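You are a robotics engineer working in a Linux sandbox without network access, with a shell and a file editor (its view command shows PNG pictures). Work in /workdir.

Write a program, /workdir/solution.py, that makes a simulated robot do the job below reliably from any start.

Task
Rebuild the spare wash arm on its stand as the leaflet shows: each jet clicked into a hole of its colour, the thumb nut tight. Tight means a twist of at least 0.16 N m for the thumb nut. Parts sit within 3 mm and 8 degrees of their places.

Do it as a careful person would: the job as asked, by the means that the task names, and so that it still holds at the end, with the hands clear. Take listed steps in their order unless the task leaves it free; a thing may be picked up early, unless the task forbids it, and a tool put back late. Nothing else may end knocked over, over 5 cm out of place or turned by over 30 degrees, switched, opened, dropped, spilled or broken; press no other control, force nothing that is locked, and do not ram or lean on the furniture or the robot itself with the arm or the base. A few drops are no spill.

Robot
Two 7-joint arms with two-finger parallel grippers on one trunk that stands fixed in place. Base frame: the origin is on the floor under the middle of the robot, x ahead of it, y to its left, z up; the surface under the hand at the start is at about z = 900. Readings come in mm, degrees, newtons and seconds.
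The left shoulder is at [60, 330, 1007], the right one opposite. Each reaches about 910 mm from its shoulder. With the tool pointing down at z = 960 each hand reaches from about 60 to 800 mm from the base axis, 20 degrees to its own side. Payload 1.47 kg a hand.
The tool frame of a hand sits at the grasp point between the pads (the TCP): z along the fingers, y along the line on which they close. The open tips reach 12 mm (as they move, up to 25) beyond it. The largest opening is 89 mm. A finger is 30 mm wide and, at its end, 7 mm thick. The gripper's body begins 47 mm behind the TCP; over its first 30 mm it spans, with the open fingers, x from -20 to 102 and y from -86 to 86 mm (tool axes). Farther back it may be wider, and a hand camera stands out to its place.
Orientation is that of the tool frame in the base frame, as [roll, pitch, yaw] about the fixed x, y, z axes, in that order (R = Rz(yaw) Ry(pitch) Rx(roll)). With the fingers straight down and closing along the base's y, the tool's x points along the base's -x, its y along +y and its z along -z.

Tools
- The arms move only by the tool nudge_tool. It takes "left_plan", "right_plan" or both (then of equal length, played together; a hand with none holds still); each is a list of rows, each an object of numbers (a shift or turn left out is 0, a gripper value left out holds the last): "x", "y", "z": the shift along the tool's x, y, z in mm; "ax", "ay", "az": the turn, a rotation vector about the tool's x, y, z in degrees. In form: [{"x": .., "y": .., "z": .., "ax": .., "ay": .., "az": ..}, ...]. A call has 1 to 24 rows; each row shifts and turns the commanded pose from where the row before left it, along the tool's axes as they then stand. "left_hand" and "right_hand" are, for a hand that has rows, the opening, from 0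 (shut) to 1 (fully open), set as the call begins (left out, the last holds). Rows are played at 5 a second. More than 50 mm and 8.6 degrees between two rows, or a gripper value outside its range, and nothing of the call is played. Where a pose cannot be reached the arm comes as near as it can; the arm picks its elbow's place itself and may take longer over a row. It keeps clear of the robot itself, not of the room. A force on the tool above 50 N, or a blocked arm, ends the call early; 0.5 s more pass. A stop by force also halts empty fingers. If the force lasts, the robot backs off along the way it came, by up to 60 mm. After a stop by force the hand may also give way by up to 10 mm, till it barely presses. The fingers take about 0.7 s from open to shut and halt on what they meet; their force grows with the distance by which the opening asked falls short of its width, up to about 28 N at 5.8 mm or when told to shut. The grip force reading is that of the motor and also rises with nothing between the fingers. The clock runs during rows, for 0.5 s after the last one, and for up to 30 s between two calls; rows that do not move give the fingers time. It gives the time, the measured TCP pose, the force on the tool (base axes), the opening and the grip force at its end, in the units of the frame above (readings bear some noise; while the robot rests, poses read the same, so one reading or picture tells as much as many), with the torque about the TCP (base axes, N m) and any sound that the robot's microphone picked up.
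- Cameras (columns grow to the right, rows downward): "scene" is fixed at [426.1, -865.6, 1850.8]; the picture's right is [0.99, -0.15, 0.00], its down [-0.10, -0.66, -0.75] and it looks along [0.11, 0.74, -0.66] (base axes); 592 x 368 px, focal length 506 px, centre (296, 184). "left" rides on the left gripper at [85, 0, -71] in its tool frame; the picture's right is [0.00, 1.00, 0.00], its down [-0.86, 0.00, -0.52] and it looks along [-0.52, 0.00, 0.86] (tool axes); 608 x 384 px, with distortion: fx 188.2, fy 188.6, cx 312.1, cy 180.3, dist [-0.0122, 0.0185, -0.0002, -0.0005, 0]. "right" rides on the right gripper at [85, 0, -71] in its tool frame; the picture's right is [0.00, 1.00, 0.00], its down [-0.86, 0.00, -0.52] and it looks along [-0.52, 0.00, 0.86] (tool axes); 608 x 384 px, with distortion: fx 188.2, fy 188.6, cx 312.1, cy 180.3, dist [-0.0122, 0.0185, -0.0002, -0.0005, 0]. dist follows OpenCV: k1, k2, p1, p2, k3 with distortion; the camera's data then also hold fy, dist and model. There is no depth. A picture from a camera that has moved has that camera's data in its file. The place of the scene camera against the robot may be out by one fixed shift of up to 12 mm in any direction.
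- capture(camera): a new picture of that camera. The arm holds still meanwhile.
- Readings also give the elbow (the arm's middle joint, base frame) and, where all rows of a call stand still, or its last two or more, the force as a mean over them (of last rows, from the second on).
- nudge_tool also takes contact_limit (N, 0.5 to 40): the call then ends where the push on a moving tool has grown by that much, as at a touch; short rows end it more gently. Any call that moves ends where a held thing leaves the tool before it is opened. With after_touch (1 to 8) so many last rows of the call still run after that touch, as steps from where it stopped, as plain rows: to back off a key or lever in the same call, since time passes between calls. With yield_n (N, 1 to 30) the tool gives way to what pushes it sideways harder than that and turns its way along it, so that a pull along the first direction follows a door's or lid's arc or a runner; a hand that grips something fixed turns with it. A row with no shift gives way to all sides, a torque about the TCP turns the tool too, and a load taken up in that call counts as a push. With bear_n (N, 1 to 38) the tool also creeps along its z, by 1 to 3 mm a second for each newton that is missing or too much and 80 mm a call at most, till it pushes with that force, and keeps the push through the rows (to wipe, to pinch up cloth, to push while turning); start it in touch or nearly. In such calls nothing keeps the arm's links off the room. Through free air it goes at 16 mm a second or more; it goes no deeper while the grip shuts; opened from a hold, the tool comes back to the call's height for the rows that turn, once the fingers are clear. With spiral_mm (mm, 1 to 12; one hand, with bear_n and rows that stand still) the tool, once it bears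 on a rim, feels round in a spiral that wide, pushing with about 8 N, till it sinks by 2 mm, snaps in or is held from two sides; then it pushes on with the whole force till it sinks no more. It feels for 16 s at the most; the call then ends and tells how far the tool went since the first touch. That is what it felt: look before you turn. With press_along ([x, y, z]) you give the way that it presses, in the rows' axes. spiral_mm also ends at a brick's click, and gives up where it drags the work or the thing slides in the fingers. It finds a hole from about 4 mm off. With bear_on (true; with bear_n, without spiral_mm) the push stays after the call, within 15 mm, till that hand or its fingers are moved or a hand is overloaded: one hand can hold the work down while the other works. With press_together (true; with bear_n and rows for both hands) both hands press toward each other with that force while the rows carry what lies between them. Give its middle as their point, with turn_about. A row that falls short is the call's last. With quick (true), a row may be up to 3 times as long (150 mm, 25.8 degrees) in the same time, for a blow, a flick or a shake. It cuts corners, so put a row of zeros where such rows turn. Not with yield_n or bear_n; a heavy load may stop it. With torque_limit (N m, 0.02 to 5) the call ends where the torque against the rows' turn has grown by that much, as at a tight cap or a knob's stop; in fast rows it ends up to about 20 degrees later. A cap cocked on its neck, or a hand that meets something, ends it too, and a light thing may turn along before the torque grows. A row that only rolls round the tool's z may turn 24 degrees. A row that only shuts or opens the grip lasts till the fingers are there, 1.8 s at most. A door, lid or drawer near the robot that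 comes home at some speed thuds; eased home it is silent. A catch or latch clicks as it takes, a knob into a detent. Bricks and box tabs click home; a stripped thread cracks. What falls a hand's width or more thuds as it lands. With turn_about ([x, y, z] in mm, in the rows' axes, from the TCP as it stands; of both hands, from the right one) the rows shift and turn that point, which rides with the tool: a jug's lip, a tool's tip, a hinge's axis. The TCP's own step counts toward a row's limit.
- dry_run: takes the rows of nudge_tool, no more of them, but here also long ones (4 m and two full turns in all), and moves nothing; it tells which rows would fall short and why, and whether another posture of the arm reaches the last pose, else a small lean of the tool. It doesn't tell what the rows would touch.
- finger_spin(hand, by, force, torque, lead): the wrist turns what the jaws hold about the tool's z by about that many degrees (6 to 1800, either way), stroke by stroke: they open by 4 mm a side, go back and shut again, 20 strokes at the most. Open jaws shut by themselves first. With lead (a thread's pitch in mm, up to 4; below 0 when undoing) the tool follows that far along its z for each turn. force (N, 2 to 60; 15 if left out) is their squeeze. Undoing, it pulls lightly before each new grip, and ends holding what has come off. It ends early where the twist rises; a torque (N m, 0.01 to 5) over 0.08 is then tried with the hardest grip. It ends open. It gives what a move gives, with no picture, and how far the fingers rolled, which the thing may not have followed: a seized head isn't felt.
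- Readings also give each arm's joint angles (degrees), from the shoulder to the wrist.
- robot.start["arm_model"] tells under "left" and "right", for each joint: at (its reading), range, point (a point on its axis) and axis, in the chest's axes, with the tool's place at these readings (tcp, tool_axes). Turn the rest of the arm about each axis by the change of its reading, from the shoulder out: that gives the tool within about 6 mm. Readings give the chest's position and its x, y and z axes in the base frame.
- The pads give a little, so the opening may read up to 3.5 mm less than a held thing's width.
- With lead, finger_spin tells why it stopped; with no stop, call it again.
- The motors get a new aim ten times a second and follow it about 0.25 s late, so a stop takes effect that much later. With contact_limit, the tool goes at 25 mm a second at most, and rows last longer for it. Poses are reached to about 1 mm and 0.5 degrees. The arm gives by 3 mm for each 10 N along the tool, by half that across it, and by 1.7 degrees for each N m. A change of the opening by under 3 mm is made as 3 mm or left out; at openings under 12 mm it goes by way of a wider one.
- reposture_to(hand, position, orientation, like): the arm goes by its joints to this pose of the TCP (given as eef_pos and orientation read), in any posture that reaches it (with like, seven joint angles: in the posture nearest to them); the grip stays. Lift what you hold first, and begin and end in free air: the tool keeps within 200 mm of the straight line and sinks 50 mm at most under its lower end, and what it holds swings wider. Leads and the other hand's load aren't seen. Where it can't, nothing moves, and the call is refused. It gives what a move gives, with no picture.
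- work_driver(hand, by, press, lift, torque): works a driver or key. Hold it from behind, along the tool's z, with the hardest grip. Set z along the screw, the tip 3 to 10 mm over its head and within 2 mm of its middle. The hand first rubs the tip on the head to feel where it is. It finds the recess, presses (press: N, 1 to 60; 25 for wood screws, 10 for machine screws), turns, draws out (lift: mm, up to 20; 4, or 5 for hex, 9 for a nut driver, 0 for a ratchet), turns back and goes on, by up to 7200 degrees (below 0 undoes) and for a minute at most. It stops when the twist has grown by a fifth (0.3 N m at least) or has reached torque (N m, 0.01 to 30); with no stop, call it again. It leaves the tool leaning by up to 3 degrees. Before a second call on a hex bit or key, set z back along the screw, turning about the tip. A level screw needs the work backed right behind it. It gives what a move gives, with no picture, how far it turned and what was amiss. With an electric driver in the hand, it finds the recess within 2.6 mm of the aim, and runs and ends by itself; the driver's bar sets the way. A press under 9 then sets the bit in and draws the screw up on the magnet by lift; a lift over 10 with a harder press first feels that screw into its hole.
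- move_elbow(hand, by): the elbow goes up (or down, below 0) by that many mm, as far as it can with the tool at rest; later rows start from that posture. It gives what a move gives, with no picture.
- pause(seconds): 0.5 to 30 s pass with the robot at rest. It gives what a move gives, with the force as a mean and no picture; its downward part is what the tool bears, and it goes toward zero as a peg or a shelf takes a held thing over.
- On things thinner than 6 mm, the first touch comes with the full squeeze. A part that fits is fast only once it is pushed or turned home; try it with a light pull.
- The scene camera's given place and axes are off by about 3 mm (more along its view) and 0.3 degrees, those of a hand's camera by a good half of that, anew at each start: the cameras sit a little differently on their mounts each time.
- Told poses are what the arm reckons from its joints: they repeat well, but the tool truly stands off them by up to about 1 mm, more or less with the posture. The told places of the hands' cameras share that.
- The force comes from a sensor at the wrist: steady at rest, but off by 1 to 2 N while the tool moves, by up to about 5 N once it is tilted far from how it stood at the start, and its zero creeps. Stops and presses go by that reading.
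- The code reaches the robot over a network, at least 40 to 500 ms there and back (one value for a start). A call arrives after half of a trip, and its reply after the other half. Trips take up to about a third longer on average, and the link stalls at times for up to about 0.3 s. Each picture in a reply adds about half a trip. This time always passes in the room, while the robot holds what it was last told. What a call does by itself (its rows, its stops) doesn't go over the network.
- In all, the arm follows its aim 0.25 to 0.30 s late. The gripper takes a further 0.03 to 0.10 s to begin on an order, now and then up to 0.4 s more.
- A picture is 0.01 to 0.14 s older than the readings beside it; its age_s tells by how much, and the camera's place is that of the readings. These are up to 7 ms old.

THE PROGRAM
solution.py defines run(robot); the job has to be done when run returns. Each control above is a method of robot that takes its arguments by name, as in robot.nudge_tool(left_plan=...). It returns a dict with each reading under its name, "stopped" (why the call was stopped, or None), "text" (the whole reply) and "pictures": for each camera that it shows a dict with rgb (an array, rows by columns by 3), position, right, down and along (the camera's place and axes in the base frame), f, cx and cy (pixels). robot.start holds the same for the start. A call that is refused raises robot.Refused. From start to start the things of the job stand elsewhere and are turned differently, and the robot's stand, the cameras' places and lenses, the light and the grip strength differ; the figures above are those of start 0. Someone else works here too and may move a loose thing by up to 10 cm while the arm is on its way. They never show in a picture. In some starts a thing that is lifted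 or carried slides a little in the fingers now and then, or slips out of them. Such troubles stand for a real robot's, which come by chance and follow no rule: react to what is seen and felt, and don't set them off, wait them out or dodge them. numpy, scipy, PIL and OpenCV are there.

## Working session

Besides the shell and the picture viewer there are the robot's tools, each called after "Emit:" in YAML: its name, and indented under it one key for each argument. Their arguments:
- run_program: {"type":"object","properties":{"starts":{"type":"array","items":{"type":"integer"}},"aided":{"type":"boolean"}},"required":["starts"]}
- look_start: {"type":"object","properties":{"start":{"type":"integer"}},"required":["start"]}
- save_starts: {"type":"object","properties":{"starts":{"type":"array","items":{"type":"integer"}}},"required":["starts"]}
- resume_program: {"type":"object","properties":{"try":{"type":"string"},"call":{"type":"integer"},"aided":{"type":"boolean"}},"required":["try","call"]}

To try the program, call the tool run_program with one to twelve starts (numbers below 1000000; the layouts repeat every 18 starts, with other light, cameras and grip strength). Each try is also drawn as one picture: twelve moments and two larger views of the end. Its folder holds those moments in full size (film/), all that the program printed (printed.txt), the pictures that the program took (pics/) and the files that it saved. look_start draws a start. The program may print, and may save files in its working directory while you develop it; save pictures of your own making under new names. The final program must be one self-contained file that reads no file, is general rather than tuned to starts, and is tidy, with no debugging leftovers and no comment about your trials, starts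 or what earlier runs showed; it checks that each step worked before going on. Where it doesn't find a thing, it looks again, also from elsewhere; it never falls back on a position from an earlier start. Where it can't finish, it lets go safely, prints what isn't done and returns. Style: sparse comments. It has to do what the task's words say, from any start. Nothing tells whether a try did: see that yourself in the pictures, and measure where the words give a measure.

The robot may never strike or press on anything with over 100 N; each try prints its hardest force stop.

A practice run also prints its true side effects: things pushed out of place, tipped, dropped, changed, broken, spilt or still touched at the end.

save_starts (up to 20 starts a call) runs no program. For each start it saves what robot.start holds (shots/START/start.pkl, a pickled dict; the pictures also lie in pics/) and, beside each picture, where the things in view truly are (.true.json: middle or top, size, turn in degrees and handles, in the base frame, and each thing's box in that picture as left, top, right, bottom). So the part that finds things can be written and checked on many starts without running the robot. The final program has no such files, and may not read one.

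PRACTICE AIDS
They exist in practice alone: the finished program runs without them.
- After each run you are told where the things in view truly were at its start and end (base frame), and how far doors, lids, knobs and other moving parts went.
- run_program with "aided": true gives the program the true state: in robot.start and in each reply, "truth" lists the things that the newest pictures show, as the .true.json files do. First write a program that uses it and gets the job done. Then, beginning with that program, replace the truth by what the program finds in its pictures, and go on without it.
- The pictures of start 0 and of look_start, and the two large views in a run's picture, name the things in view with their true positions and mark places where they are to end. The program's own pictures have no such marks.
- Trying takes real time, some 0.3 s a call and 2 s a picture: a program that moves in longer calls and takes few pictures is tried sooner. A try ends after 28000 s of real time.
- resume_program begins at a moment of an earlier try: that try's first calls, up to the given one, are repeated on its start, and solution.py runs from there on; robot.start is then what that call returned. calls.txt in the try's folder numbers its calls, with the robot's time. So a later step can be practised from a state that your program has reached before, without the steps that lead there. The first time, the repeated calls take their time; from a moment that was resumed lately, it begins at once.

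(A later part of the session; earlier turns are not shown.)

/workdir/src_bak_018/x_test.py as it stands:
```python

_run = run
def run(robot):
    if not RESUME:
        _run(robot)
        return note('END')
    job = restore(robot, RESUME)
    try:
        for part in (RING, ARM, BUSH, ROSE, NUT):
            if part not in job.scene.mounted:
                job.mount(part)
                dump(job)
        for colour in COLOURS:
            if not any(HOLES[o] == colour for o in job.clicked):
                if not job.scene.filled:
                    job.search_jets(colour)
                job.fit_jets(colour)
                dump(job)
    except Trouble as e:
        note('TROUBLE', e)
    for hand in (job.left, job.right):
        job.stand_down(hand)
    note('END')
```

View /workdir/runs/037_start255/film.png

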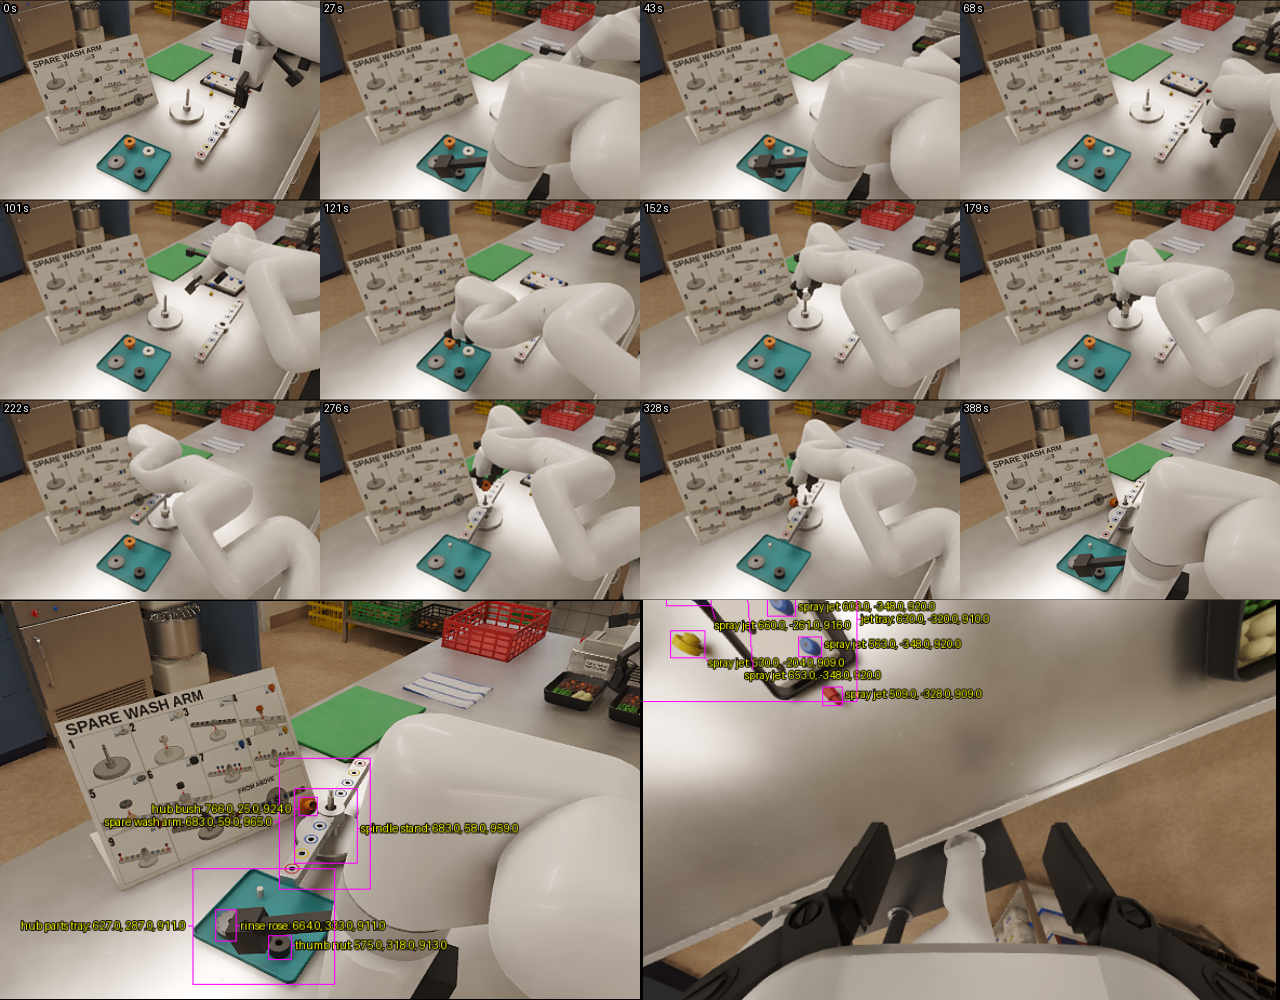

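```bash
cd /workdir; ls runs/037_start255 runs/037_start255/pics | head -120; cat runs/037_start255/printed.txt; wc -l src/*; cat build.sh final.sh; cat pr.sh
```

```text
runs/037_start255:
calls.txt
film
film.png
pics
printed.txt
solution.py

runs/037_start255/pics:
000_left.json
000_left.png
000_right.json
000_right.png
000_scene.json
000_scene.png
009_left.json
009_left.png
013_left.json
013_left.png
018_right.json
018_right.png
022_right.json
022_right.png
030_right.json
030_right.png
035_right.json
035_right.png
039_right.json
039_right.png
048_left.json
048_left.png
052_left.json
052_left.png
056_left.json
056_left.png
060_left.json
060_left.png
064_left.json
064_left.png
067_left.json
067_left.png
071_left.json
071_left.png
075_left.json
075_left.png
088_left.json
088_left.png
144_left.json
144_left.png
153_left.json
153_left.png
189_left.json
189_left.png
198_left.json
198_left.png
Stopped, as the hub bush does not go home. Not done: hub bush, rinse rose, thumb nut, red jet, yellow jet, blue jet, blue jet, blue jet, blue jet, yellow jet, red jet.
    87 src/a_base.py
   265 src/b_vis.py
   271 src/c_vis.py
   309 src/d_arm.py
   631 src/e_job.py
   553 src/f_jets.py
    60 src/x_test.py
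    45 src/z_dev.py
  2221 total
#!/bin/bash
# usage: build.sh [state file to resume from]
cd /workdir/src; (cat a_base.py b_vis.py c_vis.py d_arm.py e_job.py f_jets.py x_test.py z_dev.py; echo "RESUME = '${1:+/workdir/runs/$1}'"; echo "STOP = ${STOP:-0}"; echo "FAKE = '${FAKE}'") > ../solution.py; python3 -m py_compile ../solution.py && wc -l ../solution.py; date
#!/bin/bash
cd /workdir/src; cat a_base.py b_vis.py c_vis.py d_arm.py e_job.py f_jets.py | grep -v '#D$' > ../solution.py
cd ..; python3 -m py_compile solution.py && wc -l solution.py; date
#!/bin/bash
# usage: pr.sh run-folder-prefix [width]
for d in /workdir/runs/$1*; do echo "== $d"; cut -c2-${2:-170} $d/log.txt; done
```

```bash
cd /workdir; cut -c1-260 runs/037_start255/calls.txt | sed -n 60,220p
```

```text
60 125.6 s nudge_tool
61 126.7 s nudge_tool
62 128.3 s nudge_tool
63 130.4 s nudge_tool
64 131.9 s nudge_tool
65 133.5 s nudge_tool
66 135.4 s nudge_tool
67 136.8 s pause
68 137.2 s capture
69 138.5 s nudge_tool
70 139.9 s nudge_tool
71 141.0 s nudge_tool
72 142.0 s nudge_tool
73 143.1 s nudge_tool
74 144.2 s nudge_tool
75 145.3 s nudge_tool
76 147.3 s nudge_tool
77 148.3 s nudge_tool
78 150.5 s nudge_tool
79 151.6 s nudge_tool
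80 153.1 s nudge_tool
81 154.2 s nudge_tool
82 155.3 s nudge_tool
83 157.4 s nudge_tool
84 158.4 s nudge_tool
85 160.6 s nudge_tool
86 161.7 s nudge_tool
87 162.8 s nudge_tool
88 163.9 s nudge_tool
89 165.0 s nudge_tool
90 166.0 s nudge_tool
91 167.1 s nudge_tool
92 168.2 s nudge_tool
93 169.2 s nudge_tool
94 172.4 s nudge_tool
95 173.4 s nudge_tool
96 174.9 s nudge_tool
97 176.0 s nudge_tool
98 177.6 s nudge_tool
99 178.7 s nudge_tool
100 179.9 s nudge_tool
101 181.0 s nudge_tool
102 182.0 s nudge_tool
103 183.1 s nudge_tool
104 185.0 s nudge_tool
105 186.1 s nudge_tool
106 187.8 s nudge_tool
107 188.9 s nudge_tool
108 190.0 s nudge_tool
109 191.1 s nudge_tool
110 192.1 s nudge_tool
111 193.2 s nudge_tool
112 194.9 s nudge_tool
113 196.5 s nudge_tool
114 199.1 s nudge_tool
115 200.5 s nudge_tool
116 201.9 s pause
117 202.2 s capture
118 204.1 s nudge_tool
119 206.2 s nudge_tool
120 207.2 s nudge_tool
121 209.1 s nudge_tool
122 210.4 s nudge_tool
123 212.0 s nudge_tool
124 213.4 s pause
125 213.9 s capture
126 215.8 s nudge_tool
127 217.1 s nudge_tool
128 218.1 s nudge_tool
129 219.3 s nudge_tool
130 220.4 s nudge_tool
131 221.5 s nudge_tool
132 222.8 s nudge_tool
133 227.2 s nudge_tool
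134 228.3 s nudge_tool
135 231.6 s nudge_tool
136 232.7 s nudge_tool
137 234.8 s nudge_tool
138 236.0 s nudge_tool
139 237.0 s nudge_tool
140 238.1 s nudge_tool
141 240.5 s nudge_tool
142 241.6 s nudge_tool
143 244.6 s nudge_tool
144 245.8 s nudge_tool
145 246.8 s nudge_tool
146 248.0 s nudge_tool
147 249.1 s nudge_tool
148 250.1 s nudge_tool
149 251.2 s nudge_tool
150 252.2 s nudge_tool
151 253.3 s nudge_tool
152 255.1 s nudge_tool
153 256.6 s nudge_tool
154 261.5 s nudge_tool
155 262.8 s nudge_tool
156 264.1 s pause
157 264.4 s capture
158 266.2 s nudge_tool
159 267.9 s nudge_tool
160 270.0 s nudge_tool
161 271.5 s nudge_tool
162 273.1 s nudge_tool
163 275.9 s nudge_tool
164 277.4 s pause
165 277.9 s capture
166 279.4 s nudge_tool
167 280.7 s nudge_tool
168 281.8 s nudge_tool
169 282.9 s nudge_tool
170 283.9 s nudge_tool
171 285.0 s nudge_tool
172 286.0 s nudge_tool
173 287.7 s nudge_tool
174 292.0 s nudge_tool
175 293.4 s nudge_tool
176 310.9 s nudge_tool
177 312.3 s nudge_tool
178 324.4 s nudge_tool
179 325.9 s nudge_tool
180 327.6 s nudge_tool
181 328.9 s nudge_tool
182 330.7 s nudge_tool
183 331.8 s nudge_tool
184 333.3 s nudge_tool
185 335.5 s nudge_tool
186 336.8 s pause
187 338.5 s nudge_tool
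188 340.2 s nudge_tool
189 342.0 s nudge_tool
190 343.6 s nudge_tool
191 345.3 s nudge_tool
192 347.0 s nudge_tool
193 348.7 s nudge_tool
194 350.4 s nudge_tool
195 352.1 s nudge_tool
196 353.8 s nudge_tool
197 355.4 s nudge_tool
198 357.2 s nudge_tool
199 360.0 s nudge_tool
200 361.1 s nudge_tool
201 362.4 s pause
202 364.2 s nudge_tool
203 365.9 s nudge_tool
204 367.7 s nudge_tool
205 369.4 s nudge_tool
206 371.1 s nudge_tool
207 372.8 s nudge_tool
208 374.6 s nudge_tool
209 376.3 s nudge_tool
210 378.0 s nudge_tool
211 380.1 s nudge_tool
212 383.0 s nudge_tool
213 384.3 s nudge_tool
214 387.8 s nudge_tool
```

```bash
cd /workdir; cat src/a_base.py src/e_job.py
```

```text
"""Rebuild the spare wash arm: ring, arm, bush, rose and nut go on the stand, then the jets."""
from collections import namedtuple
from contextlib import suppress
from heapq import heappop, heappush
from itertools import islice, product

import cv2
import numpy as np
from scipy.optimize import least_squares, minimize
from scipy.spatial.transform import Rotation

# Lengths are in mm, angles in degrees; heights of parts count from the table.
Part = namedtuple('Part', 'name radius thick height bore seat')
RING = Part('bearing ring', 19, 12, 12, 6.5, 40)
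ARM = Part('wash arm', 26, 26, 26, 10.5, 52)
BUSH = Part('hub bush', 19, 12, 32, 6.5, 58)
ROSE = Part('rinse rose', 27, 14, 14, 6.3, 90)
NUT = Part('thumb nut', 17, 18, 18, 5.5, 105)
TABLE = 900.
SPINDLE_TOP, BASE_RADIUS, BASE_TOP, PITCH = 119, 69.5, 14, 1.5
BAR_HALF, BAR_TOP = np.array([195., 16.]), 22
HOLES = {-175: 'red', -135: 'yellow', -95: 'blue', -55: 'blue',
         55: 'blue', 95: 'blue', 135: 'yellow', 175: 'red'}
COLOURS = ('blue', 'yellow', 'red')
BLOCK_HALF, BLOCK_TOP = np.array([82.6, 50.2]), 20
JET_TRAY_HALF, PARTS_TRAY_HALF, TRAY_RIM, TRAY_FLOOR = (95, 70), (95, 85), 12, 4
# A jet is two convex bodies, each a list of (offset from the head's centre toward the tip, radius).
JET_BODIES = (((-6.5, 7), (-3.8, 9), (6.5, 9)), ((6.5, 5), (15, 5), (18.5, 3)))
HEAD, TIP = 6.5, 18.5
UP = np.array([0., 0., 1.])


class Trouble(Exception):
    """A step could not be done."""


def norm(v):
    return float(np.linalg.norm(v))


def unit(v):
    return np.asarray(v, float) / max(norm(v), 1e-9)


def turn(vector):
    return cv2.Rodrigues(np.radians(np.asarray(vector, float)))[0]


def turn_of(matrix):
    return np.degrees(Rotation.from_matrix(matrix).as_rotvec())


def heading(angle):
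    return np.array([np.cos(np.radians(angle)), np.sin(np.radians(angle)), 0.])


def azimuth(v):
    return float(np.degrees(np.arctan2(v[1], v[0])))


def wrap(angle, period=360):
    return (angle + period / 2) % period - period / 2


def at(point, z):
    return np.array([point[0], point[1], z], float)


def apart(a, b):
    return float(np.hypot(a[0] - b[0], a[1] - b[1]))


def tool(yaw, lean=0.):
    """Fingers down with the camera toward yaw, then leant so that they point that way."""
    return turn([0, 0, yaw]) @ turn([0, -lean, 0]) @ np.diag([1., -1., -1.])


def reach(opening):
    """How far the fingertips stand beyond the TCP."""
    return float(np.interp(opening, [0, 14, 28, 40, 53, 71, 89], [24.5, 25.1, 24.9, 23.9, 22, 17.9, 12]))


def outline(opening):
    """Half width of the gripper at distances behind the fingertips."""
    half = opening / 2
    return (0, half + 7.5), (38, half + 9), (55, half + 24), (70, half + 42)


class Slipped(Trouble):
    """The held thing has left the fingers."""


class NoWay(Trouble):
    """A pose cannot be reached by any clear path."""


CAMERA, CAMERA_LEAN = np.array([85., 0., -71.]), 31
SURVEY = {'left': ((520, 380), (520, 170)), 'right': ((520, -30), (530, -240))}
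WIDER_SURVEY = {'left': ((640, 400), (640, 200), (420, 330), (420, 90), (560, -20)),
                'right': ((640, -110), (640, -330), (420, -330), (400, -90), (470, 110), (500, 300))}


class Bench:
    """Moving about and looking."""

    def __init__(self, robot):
        self.link = Link(robot)
        self.left, self.right = Hand(self.link, 'left'), Hand(self.link, 'right')
        self.scene = Scene(TABLE)

    def state(self, hand):
        return hand.pose, hand.read('joint angles')

    def try_travel(self, hand, point, axes, opening=None, but=None):
        for _ in range(3):
            balls = np.r_[gripper_balls(hand.opening), hand.load]
            if opening is not None and abs(opening - hand.opening) > 3:
                balls = np.r_[balls, gripper_balls(opening)]
            found = self.scene.route(hand, self.state(hand), (point, axes), balls, but)
            if not found:
                return False
            for stop, long_way in found[0]:
                halted = hand.move(*stop, long_way=long_way, opening=opening)
                self.check_hold(hand)
                if halted or norm(hand.point - stop[0]) > 10:
                    note('travel fell short', stop[0], hand.point, hand.read('joint angles'))  #D
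                    break
            else:
                return True
        return False

    def travel(self, hand, point, axes, opening=None, but=None):
        if not self.try_travel(hand, point, axes, opening, but):
            self.unwind(hand)
            if not self.try_travel(hand, point, axes, opening, but):
                raise NoWay(f'the {hand.side} hand finds no clear way')

    def travel_to_any(self, hand, poses, opening):
        """Go to the first of these poses that has a clear way; gives that pose, or None."""
        poses = [pose for pose in poses if hand.chain.in_reach(*pose)]
        for again in (False, True):
            if again and poses:
                self.unwind(hand)
            for pose in poses:
                if self.try_travel(hand, *pose, opening):
                    return pose

    def unwind(self, hand):
        """Back to the ready pose with the elbow up."""
        note('unwind', hand.side, hand.point, hand.read('joint angles'))  #D
        point, axes = hand.ready
        if not self.try_travel(hand, point, axes):
            hand.rise(self.scene.table + 190)
            hand.move(point, stride=30)
        orientation = Rotation.from_matrix(axes).as_euler('xyz', degrees=True).tolist()
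        for _ in range(2):
            try:
                self.link.call('reposture_to', hand=hand.side, position=point.tolist(), orientation=orientation,
                               like=[16, -30, 0, 124, 0, 70, 0])
                break
            except self.link.robot.Refused:
                note('REFUSED')  #D
                hand.move(point, axes)
                self.link.call('move_elbow', hand=hand.side, by=200)
        note('unwound', hand.read('joint angles'))  #D
        self.check_hold(hand)

    def check_hold(self, hand):
        if len(hand.load) and hand.opening < 5:
            hand.load = hand.load[:0]
            raise Slipped('a part slipped out of the fingers')

    def put_back(self, hand):
        """Set the held thing down where it was taken."""
        point, axes = hand.origin
        self.travel(hand, point + 40 * UP, axes)
        hand.settle(point + 36 * UP, axes, contact_limit=4)
        hand.feel(at(point, self.scene.table + 10), axes)
        hand.grip(hand.opening + 14)
        hand.rise(point[2] + 40)

    def park(self, hand):
        if norm(hand.point - hand.rest[0]) > 20:
            self.travel(hand, *hand.rest)

    def use(self, hand):
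        """Clear the bench for this hand and reckon heights its way."""
        self.park(self.right if hand is self.left else self.left)
        self.scene.table = hand.table
        return hand

    def overlook(self, hand, eye):
        """A picture straight down from that place, or None where the hand cannot go."""
        balls = np.r_[gripper_balls(hand.opening if len(hand.load) else 89), hand.load]
        options = product((0, 25, 50), [tool(swing * hand.bearing(eye), CAMERA_LEAN) for swing in (0, .5, 1)])
        poses = [(eye + extra * UP - axes @ CAMERA, axes) for extra, axes in options]
        poses = [pose for pose in poses if self.scene.clearance([pose], balls)[0] > 10]
        if self.travel_to_any(hand, poses, None if len(hand.load) else 89):
            return hand.look()

    def survey(self, hand, places):
        self.use(hand)
        views = [self.overlook(hand, at(place, self.scene.table + 300)) for place in places[hand.side]]
        return [view for view in views if view]

    def free_spots(self, hand, xs, ys):
        """Places on the bare table with their distance to the nearest thing."""
        spots = np.array([(x, y, self.scene.table) for x in xs for y in ys], float)
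        room = self.scene.room(spots)
        worth = np.minimum(room, 110) - .15 * abs(np.linalg.norm(spots - hand.chain.shoulder, axis=1) - 450)
        return [spots[i] for i in np.argsort(-worth) if room[i] > 45]

    def find_stand(self, hand, views):
        """Rather near its last place, and not on the jet tray, whose sides pass for its rim."""
        scene, sheet, odds = self.scene, workspace(1.5), 1
        if scene.block is not None:
            odds = np.where(sheet.distance(scene.stand) < 115, 1, .5) * (scene.block.outside(sheet.points(0)) > 40)
        rough = find_stand(views, scene.table, sheet, odds)
        if rough is None:
            rough = find_stand(views + self.survey(hand, WIDER_SURVEY), scene.table, sheet, odds)
        if rough is None:
            raise Trouble('the stand is not found')
        scene.stand = rough

    def stand_stays(self, view):
        """Whether the picture shows the stand where it was."""
        scene, sheet = self.scene, Sheet(self.scene.stand, BASE_RADIUS + 15, 1.5)
        score = sheet.rim(view, scene.table + BASE_TOP, BASE_RADIUS)[sheet.distance(scene.stand) < 6].max()
        if ARM in scene.mounted:
            score += .04 * fit_mounted_bar(view, scene.hole(0), scene.bar.angle, scene.filled)[0]
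        note('stays', score)  #D
        return score > .3

    def centre_stand(self, hand):
        """Measure the stand from straight above; search for it where it is not seen."""
        scene = self.scene
        for height in (255, 290, 255, 290):
            view = self.overlook(hand, scene.stand + height * UP)
            exact = view and centre_stand(view, scene.stand)
            seen = view and self.stand_stays(view)
            if exact is not None:
                scene.stand = exact
                truth('stand', scene.stand)  #D
                return
            if not seen and ARM in scene.mounted:
                self.find_bar_again(hand)
            elif not seen:
                self.find_stand(hand, [*filter(None, [view]), *self.survey(hand, SURVEY)])
        if not seen:
            raise Trouble('the stand is not found')

    def find_arm(self, views):
        scene = self.scene
        found = find_bar(views, scene.bar_top, scene.filled)
        if found and ARM in scene.mounted:
            scene.stand = at(found[0], scene.table)
        elif found:
            found = refine_bar(views, *found, 12)
        if found:
            scene.bar = Box(*found, BAR_HALF)
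        return bool(found)

    def see_bar(self, view, hidden=None):
        """Centre and direction of the mounted arm in this picture, or None."""
        scene = self.scene
        match, centre, direction = fit_mounted_bar(view, scene.hole(0), scene.bar.angle, scene.filled, hidden)
        note('bar', match, centre - scene.hole(0), azimuth(direction), np.degrees(direction[2]))  #D
        if match < .9:
            return None
        scene.stand, scene.bar = at(centre, scene.table), Box(centre, azimuth(direction) % 180, BAR_HALF)
        return centre, direction

    def find_bar_again(self, hand):
        """Find the mounted arm from above, wherever it now stands; gives that picture."""
        for places in (SURVEY, WIDER_SURVEY, SURVEY):
            view = self.overlook(hand, self.scene.stand + [-60, 0, 290])
            if view and self.find_arm([view]) and self.see_bar(view):
                return view
            self.find_arm(self.survey(hand, places))
        raise Trouble('the mounted arm is not found')

    def touch_table(self, hand):
        for spot in self.free_spots(hand, (350, 380), range(0, 400 * hand.out, 40 * hand.out))[:3]:
            axes = tool(hand.bearing(spot))
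            self.travel(hand, spot + 55 * UP, axes, 0)
            touched = hand.feel(spot + 5 * UP, force=3)
            height = hand.point[2] - reach(0)
            hand.rise(spot[2] + 60)
            if touched:
                return height
        raise Trouble('the table top is not found')

    def calibrate(self, hand, views):
        """Correct the camera's mount from pictures of the wash arm taken with the wrist turned."""
        scene = self.scene
        hand.table = scene.table = self.touch_table(self.use(hand))
        for height in (150, 190, 150):
            spot = min((scene.hole(-95), scene.hole(95)), key=lambda p: apart(p, hand.chain.shoulder))
            spot = spot - max(0, apart(spot, hand.chain.shoulder) - 580) * heading(hand.bearing(spot))
            close = []
            for roll in (120, 0, -120):
                if self.try_travel(hand, at(spot, scene.table + height), tool(hand.bearing(spot) + roll), 89):
                    close.append(hand.look())
            fix = calibrate(close + views, scene.hole(0), scene.bar.angle) if len(close) > 1 else None
            note('fix', hand.side, hand.table, fix)  #D
            if fix is not None:
                hand.fix[:] = fix
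                return
            views = self.survey(hand, SURVEY)
            self.find_arm(views + close)
        raise Trouble(f'the {hand.side} camera cannot be calibrated')

    def get_bearings(self):
        for hand in (self.right, self.left):
            self.travel(hand, *hand.rest)
        views = {hand: self.survey(hand, SURVEY) for hand in (self.left, self.right)}
        every = views[self.left] + views[self.right]
        if not self.find_arm(every) and not self.find_arm(every + self.survey(self.left, WIDER_SURVEY)):
            raise Trouble('the wash arm is not found')
        self.find_stand(self.left, every)
        for hand in (self.right, self.left):
            self.calibrate(hand, views[hand])
        self.find_arm(every)
        self.list_jets(views[self.right])
        self.find_stand(self.left, every)
        self.list_parts(every[:3])
        self.centre_stand(self.left)

    def list_parts(self, views):
        scene, sheet = self.scene, workspace(1.5)
        scene.parts_tray = find_parts_tray(views, scene.table) or scene.parts_tray
        allowed = sheet.distance(scene.stand) > 30
        if ARM not in scene.mounted:
            allowed &= scene.bar.outside(sheet.points(0)) > 12
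        scene.parts = {}
        for part in (BUSH, NUT, ROSE, RING):
            centre = None if part in scene.mounted else find_part(views, part, scene.table, sheet, allowed)
            if centre is not None:
                scene.parts[part] = at(centre, scene.floor(centre) + part.height)
                allowed &= sheet.distance(centre) > 25
                truth(part.name, centre)  #D

    def jet_blobs(self, views, colour, point):
        """The pixels round a jet, without those where something may hide it."""
        scene, blobs = self.scene, []
        for view in views:
            if view.sees(point, 8) > .9 and apart(view.eye, point) < 1.1 * (view.eye[2] - point[2]):
                blob = Blob(view, colour, point)
                hidden = view.free[blob.where] < 1
                if scene.block is not None and scene.block.outside(point) > 0:
                    hidden |= scene.block.outside(blob.level(scene.table + BLOCK_TOP)) < 0
< truncated lines 352-410 >
...: 5}.get(part, 1.5) + (15 + aside) * np.sin(np.radians(lean))
    return foot + tips * UP - axes @ [aside, 0, reach(2 * part.radius)], axes


def turned(pose, centre, angle, drop=0.):
    rotation = turn(angle * UP)
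    return centre + rotation @ (pose[0] - centre) - drop * UP, rotation @ pose[1]


class Hub(Bench):
    """The left hand's work: the parts on the spindle."""

    def __init__(self, robot):
        super().__init__(robot)
        self.arm_in_hand = self.false_alarm = None

    def roomy_angle(self, jets):
        """The arm's angle on the stand that leaves these jets the most room."""
        def worth(angle):
            bar = Box(self.scene.stand, angle, BAR_HALF)
            return sum(min(bar.outside(jet.head), 80) for jet in jets) - .5 * abs(angle - 98)

        return max(range(70, 121, 2), key=worth)

    def plan_part(self, part, foot):
        """A grasp, and the tool's axes with which that grasp puts the part on the spindle."""
        hand, scene = self.left, self.scene
        balls = gripper_balls(2 * part.radius + 16)
        over, seat = scene.stand + (SPINDLE_TOP + 12) * UP, scene.stand + (part.seat + 10) * UP
        swings = sorted(range(-120, 121, 15), key=abs)
        if part is ARM:
            yaws = [scene.bar.angle + flip + skew for flip in (0, 180) for skew in (0, -15, 15)]
            spin = self.roomy_angle([jet for jet in scene.jets if not jet.racked]) - scene.bar.angle
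        else:
            yaws = [hand.bearing(foot) + swing for swing in swings]

        def cost(option):
            lean, yaw = option
            skew = abs(wrap(yaw - scene.bar.angle, 180)) if part is ARM else 0
            return (lean / 8 + abs(wrap(yaw - hand.bearing(foot))) / 40 + skew / 5
                    + scene.overreach(holding_pose(part, foot, yaw, lean)) / 25)

        options = sorted(product((0, 10, 20, 30, 40), yaws), key=cost)
        for (slack, higher), (lean, yaw) in product(((4, 0), (1, 0), (1, 6)), options):
            if 'lift' in FAKE and part is ARM and not higher: continue  #D
            grasp = holding_pose(part, foot + higher * UP, yaw, lean)
            above = grasp[0] + (part.thick + 22) * UP, grasp[1]
            if scene.clearance(between(above, grasp, 12), balls, part, slack).min() < .5:
                continue
            ends = [yaw + spin, yaw + spin + 180] if part is ARM else [hand.bearing(over) + s for s in swings[:5]]
            ends = [end for end in ends if hand.chain.in_reach(*holding_pose(part, over + 12 * UP, end, lean))]
            there = ends and scene.route(hand, self.state(hand), above, balls)
            if not there or not hand.chain.in_reach(*grasp):
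                continue
            for end in ends:
                top, bottom = holding_pose(part, over, end, lean), holding_pose(part, seat, end, lean)
                carried = scene.route(hand, there[1], top, balls, part)
                rest = between(top, bottom)
                if part is NUT:
                    rest += [turned(bottom, seat, a) for a in [*range(0, 60, 8), *range(48, -60, -8)]]
                if carried and hand.chain.follow(carried[1][1], rest, scene.table) is not None:
                    return grasp, tool(end, lean)

    def see_part(self, part):
        """The part's foot in a new picture, if it is still about where it was."""
        scene, view = self.scene, self.left.look()
        if part is ARM:
            found = refine_bar([view], scene.hole(0), scene.bar.angle)
            if found and abs(found[1] - scene.bar.angle) < 4:
                scene.bar = Box(*found, BAR_HALF)
                return at(found[0], scene.table)
            return None
        top = centre_part(view, part, scene.parts[part], 8)
        if top is not None:
            scene.parts[part] = top
            return top - part.height * UP

    def search_part(self, part):
        views = []
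        for places in (SURVEY, WIDER_SURVEY):
            views += self.survey(self.left, places)
            found = ARM in self.scene.mounted or self.find_arm(views)
            self.list_parts(views)
            if found if part is ARM else part in self.scene.parts:
                return
        raise Trouble(f'the {part.name} is not found')

    def pick_part(self, part):
        """Lift the part; gives the tool's axes for the spindle and its foot in the tool frame, or None."""
        hand, scene = self.left, self.scene
        if part is not ARM and part not in scene.parts:
            return None
        foot = at(scene.bar.centre, scene.table) if part is ARM else scene.parts[part] - part.height * UP
        plan = self.plan_part(part, foot)
        if not plan:
            self.unwind(hand)
            plan = self.plan_part(part, foot)
        if not plan:
            self.centre_stand(hand)
            return None
        (point, axes), end = plan
        note('plan', part.name, azimuth(axes[:, 0]), np.degrees(np.arcsin(axes[2, 0])), azimuth(end[:, 0]))  #D
        self.travel(hand, point + (part.thick + 22) * UP, axes, 2 * part.radius + 16)
        planned, foot = foot, self.see_part(part)
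        if foot is None:
            return None
        truth(part.name, foot)  #D
        point = point + foot - planned
        hand.settle(point + (part.thick + 4) * UP, axes, .7, contact_limit=5)
        blocked = hand.feel(point, axes) and hand.point[2] > point[2] + 3
        if not blocked:
            hand.settle(point, axes, .6, contact_limit=5)
            hand.grip(0)
        if blocked or abs(hand.opening + 1.5 - 2 * part.radius) > 4.5:
            note('missed', blocked, hand.opening)  #D
            hand.grip(2 * part.radius + 16)
            hand.rise(point[2] + part.thick + 25)
            return None
        held = (foot - hand.point) @ hand.axes * [1, 0, 1]
        if part is ARM:
            hand.carry([scene.bar.point((s, 0), scene.table + 16) for s in range(-180, 181, 15)], 18)
            self.arm_in_hand = heading(scene.bar.angle) @ hand.axes
            scene.bar = Box((-999, 0), 0, BAR_HALF)
        else:
            hand.carry([foot + part.height / 2 * UP, *(foot + 6 * UP + (part.radius - 6) * circle(6))],
                       max(7, part.height / 2))
            del scene.parts[part]
        hand.rise(point[2] + part.thick + 24)
        self.check_hold(hand)
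        return end, held

    def check_in_hand(self, view, part, held):
        """Where the part's foot now is in the tool frame."""
        foot = view.tcp + view.axes @ held
        seen = held_part(view, part, foot + part.height * UP)
        seen = None if seen is None else seen - part.height * UP
        note('in hand', part.name, None if seen is None else seen - foot)  #D
        return held if seen is None else (seen - view.tcp) @ view.axes

    def put_on(self, part, axes, held, sure):
        """Lower the held part over the spindle; tells whether it went down. Unless sure, the stand has to show."""
        hand, scene = self.left, self.scene

        def place(height):
            return scene.stand + height * UP - axes @ held

        def height():
            return (hand.point + hand.axes @ held)[2] - scene.table

        # The held wash arm would hide the stand from straight above.
        self.travel(hand, place(SPINDLE_TOP + 25) - [135, 0, 0] if part is ARM else place(SPINDLE_TOP + 12), axes)
        view = hand.look()
        if not self.stand_stays(view) and not sure:
            return False
        held = self.check_in_hand(view, part, held)
        truth(part.name, view.tcp + view.axes @ held, foot=True)  #D
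        goal, enough = {RING: (50, 56), ARM: (42, 75), BUSH: (56, 92), ROSE: (85, 95), NUT: (108, 117)}[part]
        self.travel(hand, place(SPINDLE_TOP + 12), axes)
        hand.settle(place(SPINDLE_TOP + 3), axes, contact_limit=4)
        for attempt in range(4):
            landed = hand.feel(at(hand.point, place(goal)[2]), axes)
            note('lowered', part.name, landed, height(), hand.read('contact_force'))  #D
            self.check_hold(hand)
            if height() < enough:
                if (part in (RING, ARM) or not landed) and not self.feel_spindle():
                    break
                scene.stand = at(.4 * scene.stand + .6 * (hand.point + hand.axes @ held), scene.table)
                return True
            caught_on_shoulder = attempt == 0 and height() < SPINDLE_TOP - 8
            if not (caught_on_shoulder and self.feel_spindle()):
                hand.play([{}] * 3, bear_n=10, spiral_mm=4, press_along=(-hand.axes[2]).tolist())
                note('spiral', height(), hand.point + hand.axes @ held - scene.stand)  #D
                hand.rise(place(goal)[2])
        hand.rise(place(SPINDLE_TOP + 15)[2])
        return False

    def feel_spindle(self):
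        """Centre the held part by touch; tells whether the spindle is in its bore."""
        hand = self.left
        hand.move(hand.point + 2 * UP)
        for way in (np.cross(UP, hand.axes[:, 1]), hand.axes[:, 1]):
            start, ends = hand.point, []
            for side in (1, -1):
                if not hand.feel(start + 11 * side * way, force=2.5, stride=.8):
                    hand.move(start)
                    return False
                ends.append(hand.point)
                hand.move(start)
            note('spindle', ends[0] - start, ends[1] - start)  #D
            hand.settle(at(np.mean(ends, 0), start[2]), within=.6)
        hand.move(hand.point - 2 * UP)
        return True

    def bring_part(self, part, axes, held):
        """Put the held part on the spindle, or else back; tells whether it is on."""
        hand, scene, known = self.left, self.scene, self.scene.stand
        with suppress(NoWay):
            for attempt in range(1 if part is ARM else 3):
                if attempt:
                    self.centre_stand(hand)
                if self.put_on(part, axes, held, attempt > 0 or part is self.false_alarm):
                    return True
        self.put_back(hand)
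        self.centre_stand(hand)
        self.false_alarm = part if apart(scene.stand, known) < 4 else None
        return False

    def mount(self, part):
        for _ in range(6):
            with suppress(Slipped):
                hold = self.pick_part(part)
                if hold and self.bring_part(part, *hold):
                    return self.finish_part(part, hold[1])
            note('AGAIN', part.name)  #D
            self.search_part(part)
        raise Trouble(f'the {part.name} cannot be brought onto the spindle')

    def finish_part(self, part, held):
        hand, scene = self.left, self.scene
        if part is NUT:
            self.screw_down(held)
        if part is ARM:
            angle = azimuth(hand.axes @ self.arm_in_hand) % 180
            scene.bar = Box(scene.stand, angle, BAR_HALF)
        hand.grip(2 * part.radius + 14)
        if part is BUSH:
            self.press_bush()
        scene.mounted.append(part)
        hand.rise(scene.table + SPINDLE_TOP + 42)

    def press_bush(self):
        """Press the flange home with a fingertip on each side of the spindle."""
        hand, scene = self.left, self.scene
        axes, seated = hand.axes, scene.table + BUSH.seat + BUSH.height
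        corner = axes @ [-15 * min(1, abs(axes[2, 0]) / .1), 0, reach(20)]
        hand.rise(hand.point[2] + BUSH.thick + 4)
        hand.settle(at(scene.stand, hand.point[2]) - corner * [1, 1, 0], axes, 1, opening=20, contact_limit=4)
        hand.grip(20)
        for limit in (30, 42):
            hand.feel(at(hand.point, seated - corner[2] - 2))
            lowest = self.bear([hand], limit, lambda: False)[0][0]
            note('bush top', lowest[2] + corner[2] - seated)  #D
            if -4 < lowest[2] + corner[2] - seated < 1.8:
                return
        raise Trouble('the hub bush does not go home')

    def twist(self, centre):
        """Torque that the nut takes, in N m."""
        hand = self.left
        return hand.read('ft_torque')[2] + np.cross(hand.point - centre, hand.read('contact_force'))[2] / 1000

    def swing(self, centre, sense, step, most, drop=0., **options):
        """Turn the hand about the spindle as far as the arm comfortably goes; gives the angle and any stop."""
        hand = self.left
        upright = hand.axes[2, 2] < -.997
        step = step if upright else min(step, 8)
        poses, joints = [hand.pose], hand.read('joint angles')
        for angle in np.arange(step, most + 1, step):
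            pose = turned(hand.pose, centre, sense * angle, drop * angle / 360)
            joints = hand.chain.follow(joints, [pose], self.scene.table)
            if joints is None or hand.chain.margin(joints) < 12 and angle > 30:
                break
            poses.append(pose)
        rows = [{'az': float(-sense * step), 'z': drop * step / 360}] * (len(poses) - 1) if upright else rows_of(poses)
        stop = hand.play(rows, **options)
        planned = step * len(rows)
        short = sense * azimuth((poses[-1][1] @ hand.axes.T)[:, 0]) % 360
        return planned - (short if short <= planned + 5 and stop else 0), stop

    def tighten(self, centre):
        """Twist slowly with a fresh grip; tells whether the nut is tight."""
        hand = self.left
        hand.grip(2 * NUT.radius + 10)
        self.swing(centre, 1, 8, 32)
        hand.play([{}] * 2)
        rest = self.twist(centre)
        hand.grip(0)
        for _ in range(14):
            hand.play(rows_of([hand.pose, turned(hand.pose, centre, -2.5)]) + [{}] * 2)
            note('twist', round(self.twist(centre) - rest, 3))  #D
            if self.twist(centre) - rest > .27:
                return True
        return False

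    def screw_down(self, held):
        hand, scene = self.left, self.scene
        foot = hand.point + hand.axes @ held
        lean, start, done = np.degrees(np.arcsin(hand.axes[2, 0])), foot[2], 0
        seat = scene.table + NUT.seat
        while done < 10 * 360:
            far = start - PITCH * (done + 320) / 360 > seat + 1.5
            angle, stop = self.swing(foot, -1, 23 if far else 10, 322, PITCH, torque_limit=.12)
            done += max(angle, 20)
            note('stroke', angle, done, stop, hand.read('ft_torque'), hand.read('contact_force'))  #D
            if stop and self.tighten(foot):
                if done < 3 * 360:
                    raise Trouble('the thumb nut binds before it is down')
                return
            hand.grip(2 * NUT.radius + 10)
            self.swing(foot, 1, 23, 322)
            foot[2] = max(start - PITCH * done / 360, seat)
            hand.settle(*holding_pose(NUT, foot, azimuth(hand.axes[:, 0]), round(lean / 10) * 10), .7)
            hand.grip(0)
            if abs(hand.opening + 1.5 - 2 * NUT.radius) > 4.5:
                hand.grip(50)
                hand.rise(scene.table + SPINDLE_TOP + 42)
                raise Slipped('the thumb nut has come off')
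        raise Trouble('the thumb nut does not get tight')
```

```bash
cd /workdir; python3 -c "
from PIL import Image
import glob
fs=['runs/037_start255/pics/189_left.png','runs/037_start255/pics/198_left.png']
ims=[Image.open(f).convert('RGB').resize((1216,768),Image.LANCZOS) for f in fs]
o=Image.new('RGB',(1216,1536))
for i,m in enumerate(ims): o.paste(m,(0,768*i))
o.save('v/s255_bush.png')
"; ls runs/037_start255/film; cat src/z_dev.py src/x_test.py
```

```text
00_0s.png
01_27s.png
02_43s.png
03_68s.png
04_101s.png
05_121s.png
06_152s.png
07_179s.png
08_222s.png
09_276s.png
10_328s.png
11_388s.png

import pickle as _pk, time as _tm
np.set_printoptions(suppress=True, linewidth=220, precision=1)
_D = dict(n=0, k=0, link=None, t=0)
def _f(x):
    if isinstance(x, (float, np.floating)): return round(float(x), 2)
    if isinstance(x, np.ndarray): return str(x.round(1)).replace('  ', ' ')
    if isinstance(x, (list, tuple)): return '[' + ' '.join(str(_f(y)) for y in x) + ']'
    return x
def note(*a):
    line = ' '.join(['#%d t%.0f' % (_D['n'], _D['t']), *[str(_f(x)) for x in a]])
    open('log.txt', 'a').write(line + '\n')
    if str(a[0]).isupper(): print(line[:100], flush=True)
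def trace(link, name, args, o):
    _D['n'] += 1; _D['link'] = link; _D['t'] = o.get('t', _D['t'])
    ex = [l[:90] for l in o['text'].split('\n') if l.startswith('heard')]
    st = o.get('stopped')
    if ex or (st and 'contact_limit' not in args and 'torque_limit' not in args): note('   >', name, (st or '')[:120], ex)
def keep(hand, pic):
    L = hand.link.last
    _pk.dump(dict(pic=pic, side=hand.side, fix=hand.fix.copy(), read={k: v for k, v in L.items() if k != 'pictures'}), open('p%03d.pkl' % _D['n'], 'wb'))
def _things(name): return [t for t in (_D['link'].last.get('truth') or []) if name in t['name']]
def truth(name, p, foot=False, axis=None):
    name = {'wash arm': 'spare wash'}.get(name, name)
    T = _things(name)
    if not T: return
    t = min(T, key=lambda t: apart(t['centre'], p)); e = np.array(p[:2]) - t['centre'][:2]
    if axis is not None: note('   err', name, p + 6 * axis - t['centre'], 'tilt', round(np.degrees(np.arccos(np.clip(-axis[2], -1, 1)))), t['tilt'])
    else: note('   err', name, e, *(('dz', p[2] - t['foot_top_z'][0], 'tilt', t['tilt']) if foot else ()))
def dump(job):
    s = job.scene
    _pk.dump(dict(hands={h.side: (h.fix, h.table) for h in (job.left, job.right)}, stand=s.stand, filled=s.filled, mounted=[p.name for p in s.mounted],
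                  boxes={k: b and (b.centre, b.angle, b.half) for k, b in dict(bar=s.bar, block=s.block, parts_tray=s.parts_tray).items()},
                  jets=[(j.colour, j.head, j.axis, j.racked) for j in s.jets], parts={p.name: v for p, v in s.parts.items()}, clicked=job.clicked,
                  start={k: job.link.robot.start[k] for k in ('arm_model', 'chest axes', 'chest position')}), open('state%d.pk' % _D['n'], 'wb'))
def restore(robot, path):
    d = _pk.load(open(path, 'rb')); robot.start.update(d['start']); job = Job(robot); s = job.scene
    P = {p.name: p for p in (RING, ARM, BUSH, ROSE, NUT)}
    for h in (job.left, job.right): h.fix[:], h.table = d['hands'][h.side]
    s.stand, s.filled, s.mounted, job.clicked = d['stand'], d['filled'], [P[n] for n in d['mounted']], d['clicked']
    for k, b in d['boxes'].items(): setattr(s, k, b and Box(*b))
    s.jets = [Jet(*j) for j in d['jets']]; s.parts = {P[n]: v for n, v in d['parts'].items()}
    job.link.snaps = len(job.clicked)
    _D['n'] = int(path.split('state')[-1][:-3])
    return job

_run = run
def run(robot):
    if STOP:
        job = Job(robot)
        mode = int(abs(robot.start['left_eef_pos'][0]) * 10) % 2
        if 'back' in FAKE:
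            real_put, real_pick, seen = job.put_on, job.pick_part, []
            def put_on(part, axes, held, sure):
                if mode == 0 and part not in seen:
                    seen.append(part)
                    job.travel(job.left, job.scene.stand + [-100, 0, 200], axes)
                    note('FAKE no way', part.name)
                    raise NoWay('fake')
                return real_put(part, axes, held, sure)
            def pick_part(part):
                hold = real_pick(part)
                if mode == 1 and hold and part not in seen:
                    seen.append(part)
                    note('FAKE slip', part.name)
                    job.left.move(job.left.point + [-15, -15, 10])
                    job.left.grip(job.left.opening + 14)
                    raise Slipped('fake')
                return hold
            job.put_on, job.pick_part = put_on, pick_part
        try:
            job.get_bearings()
            for part in (RING, ARM, BUSH, ROSE, NUT)[:STOP]:
                dump(job)
                if FAKE and part.name in FAKE:
                    a = np.random.uniform(0, 360); job.scene.stand = job.scene.stand + np.random.uniform(25, 70) * heading(a)
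                    if ARM in job.scene.mounted: job.scene.bar = Box(job.scene.stand, job.scene.bar.angle, BAR_HALF)
                    note('FAKE', part.name, job.scene.stand)
                job.mount(part)
            dump(job)
        except Trouble as e:
            note('TROUBLE', e)
        for hand in (job.left, job.right):
            job.stand_down(hand)
        return note('END')
    if not RESUME:
        _run(robot)
        return note('END')
    job = restore(robot, RESUME)
    try:
        for part in (RING, ARM, BUSH, ROSE, NUT):
            if part not in job.scene.mounted:
                job.mount(part)
                dump(job)
        for colour in COLOURS:
            if not any(HOLES[o] == colour for o in job.clicked):
                if not job.scene.filled:
                    job.search_jets(colour)
                job.fit_jets(colour)
                dump(job)
    except Trouble as e:
        note('TROUBLE', e)
    for hand in (job.left, job.right):
        job.stand_down(hand)
    note('END')
```

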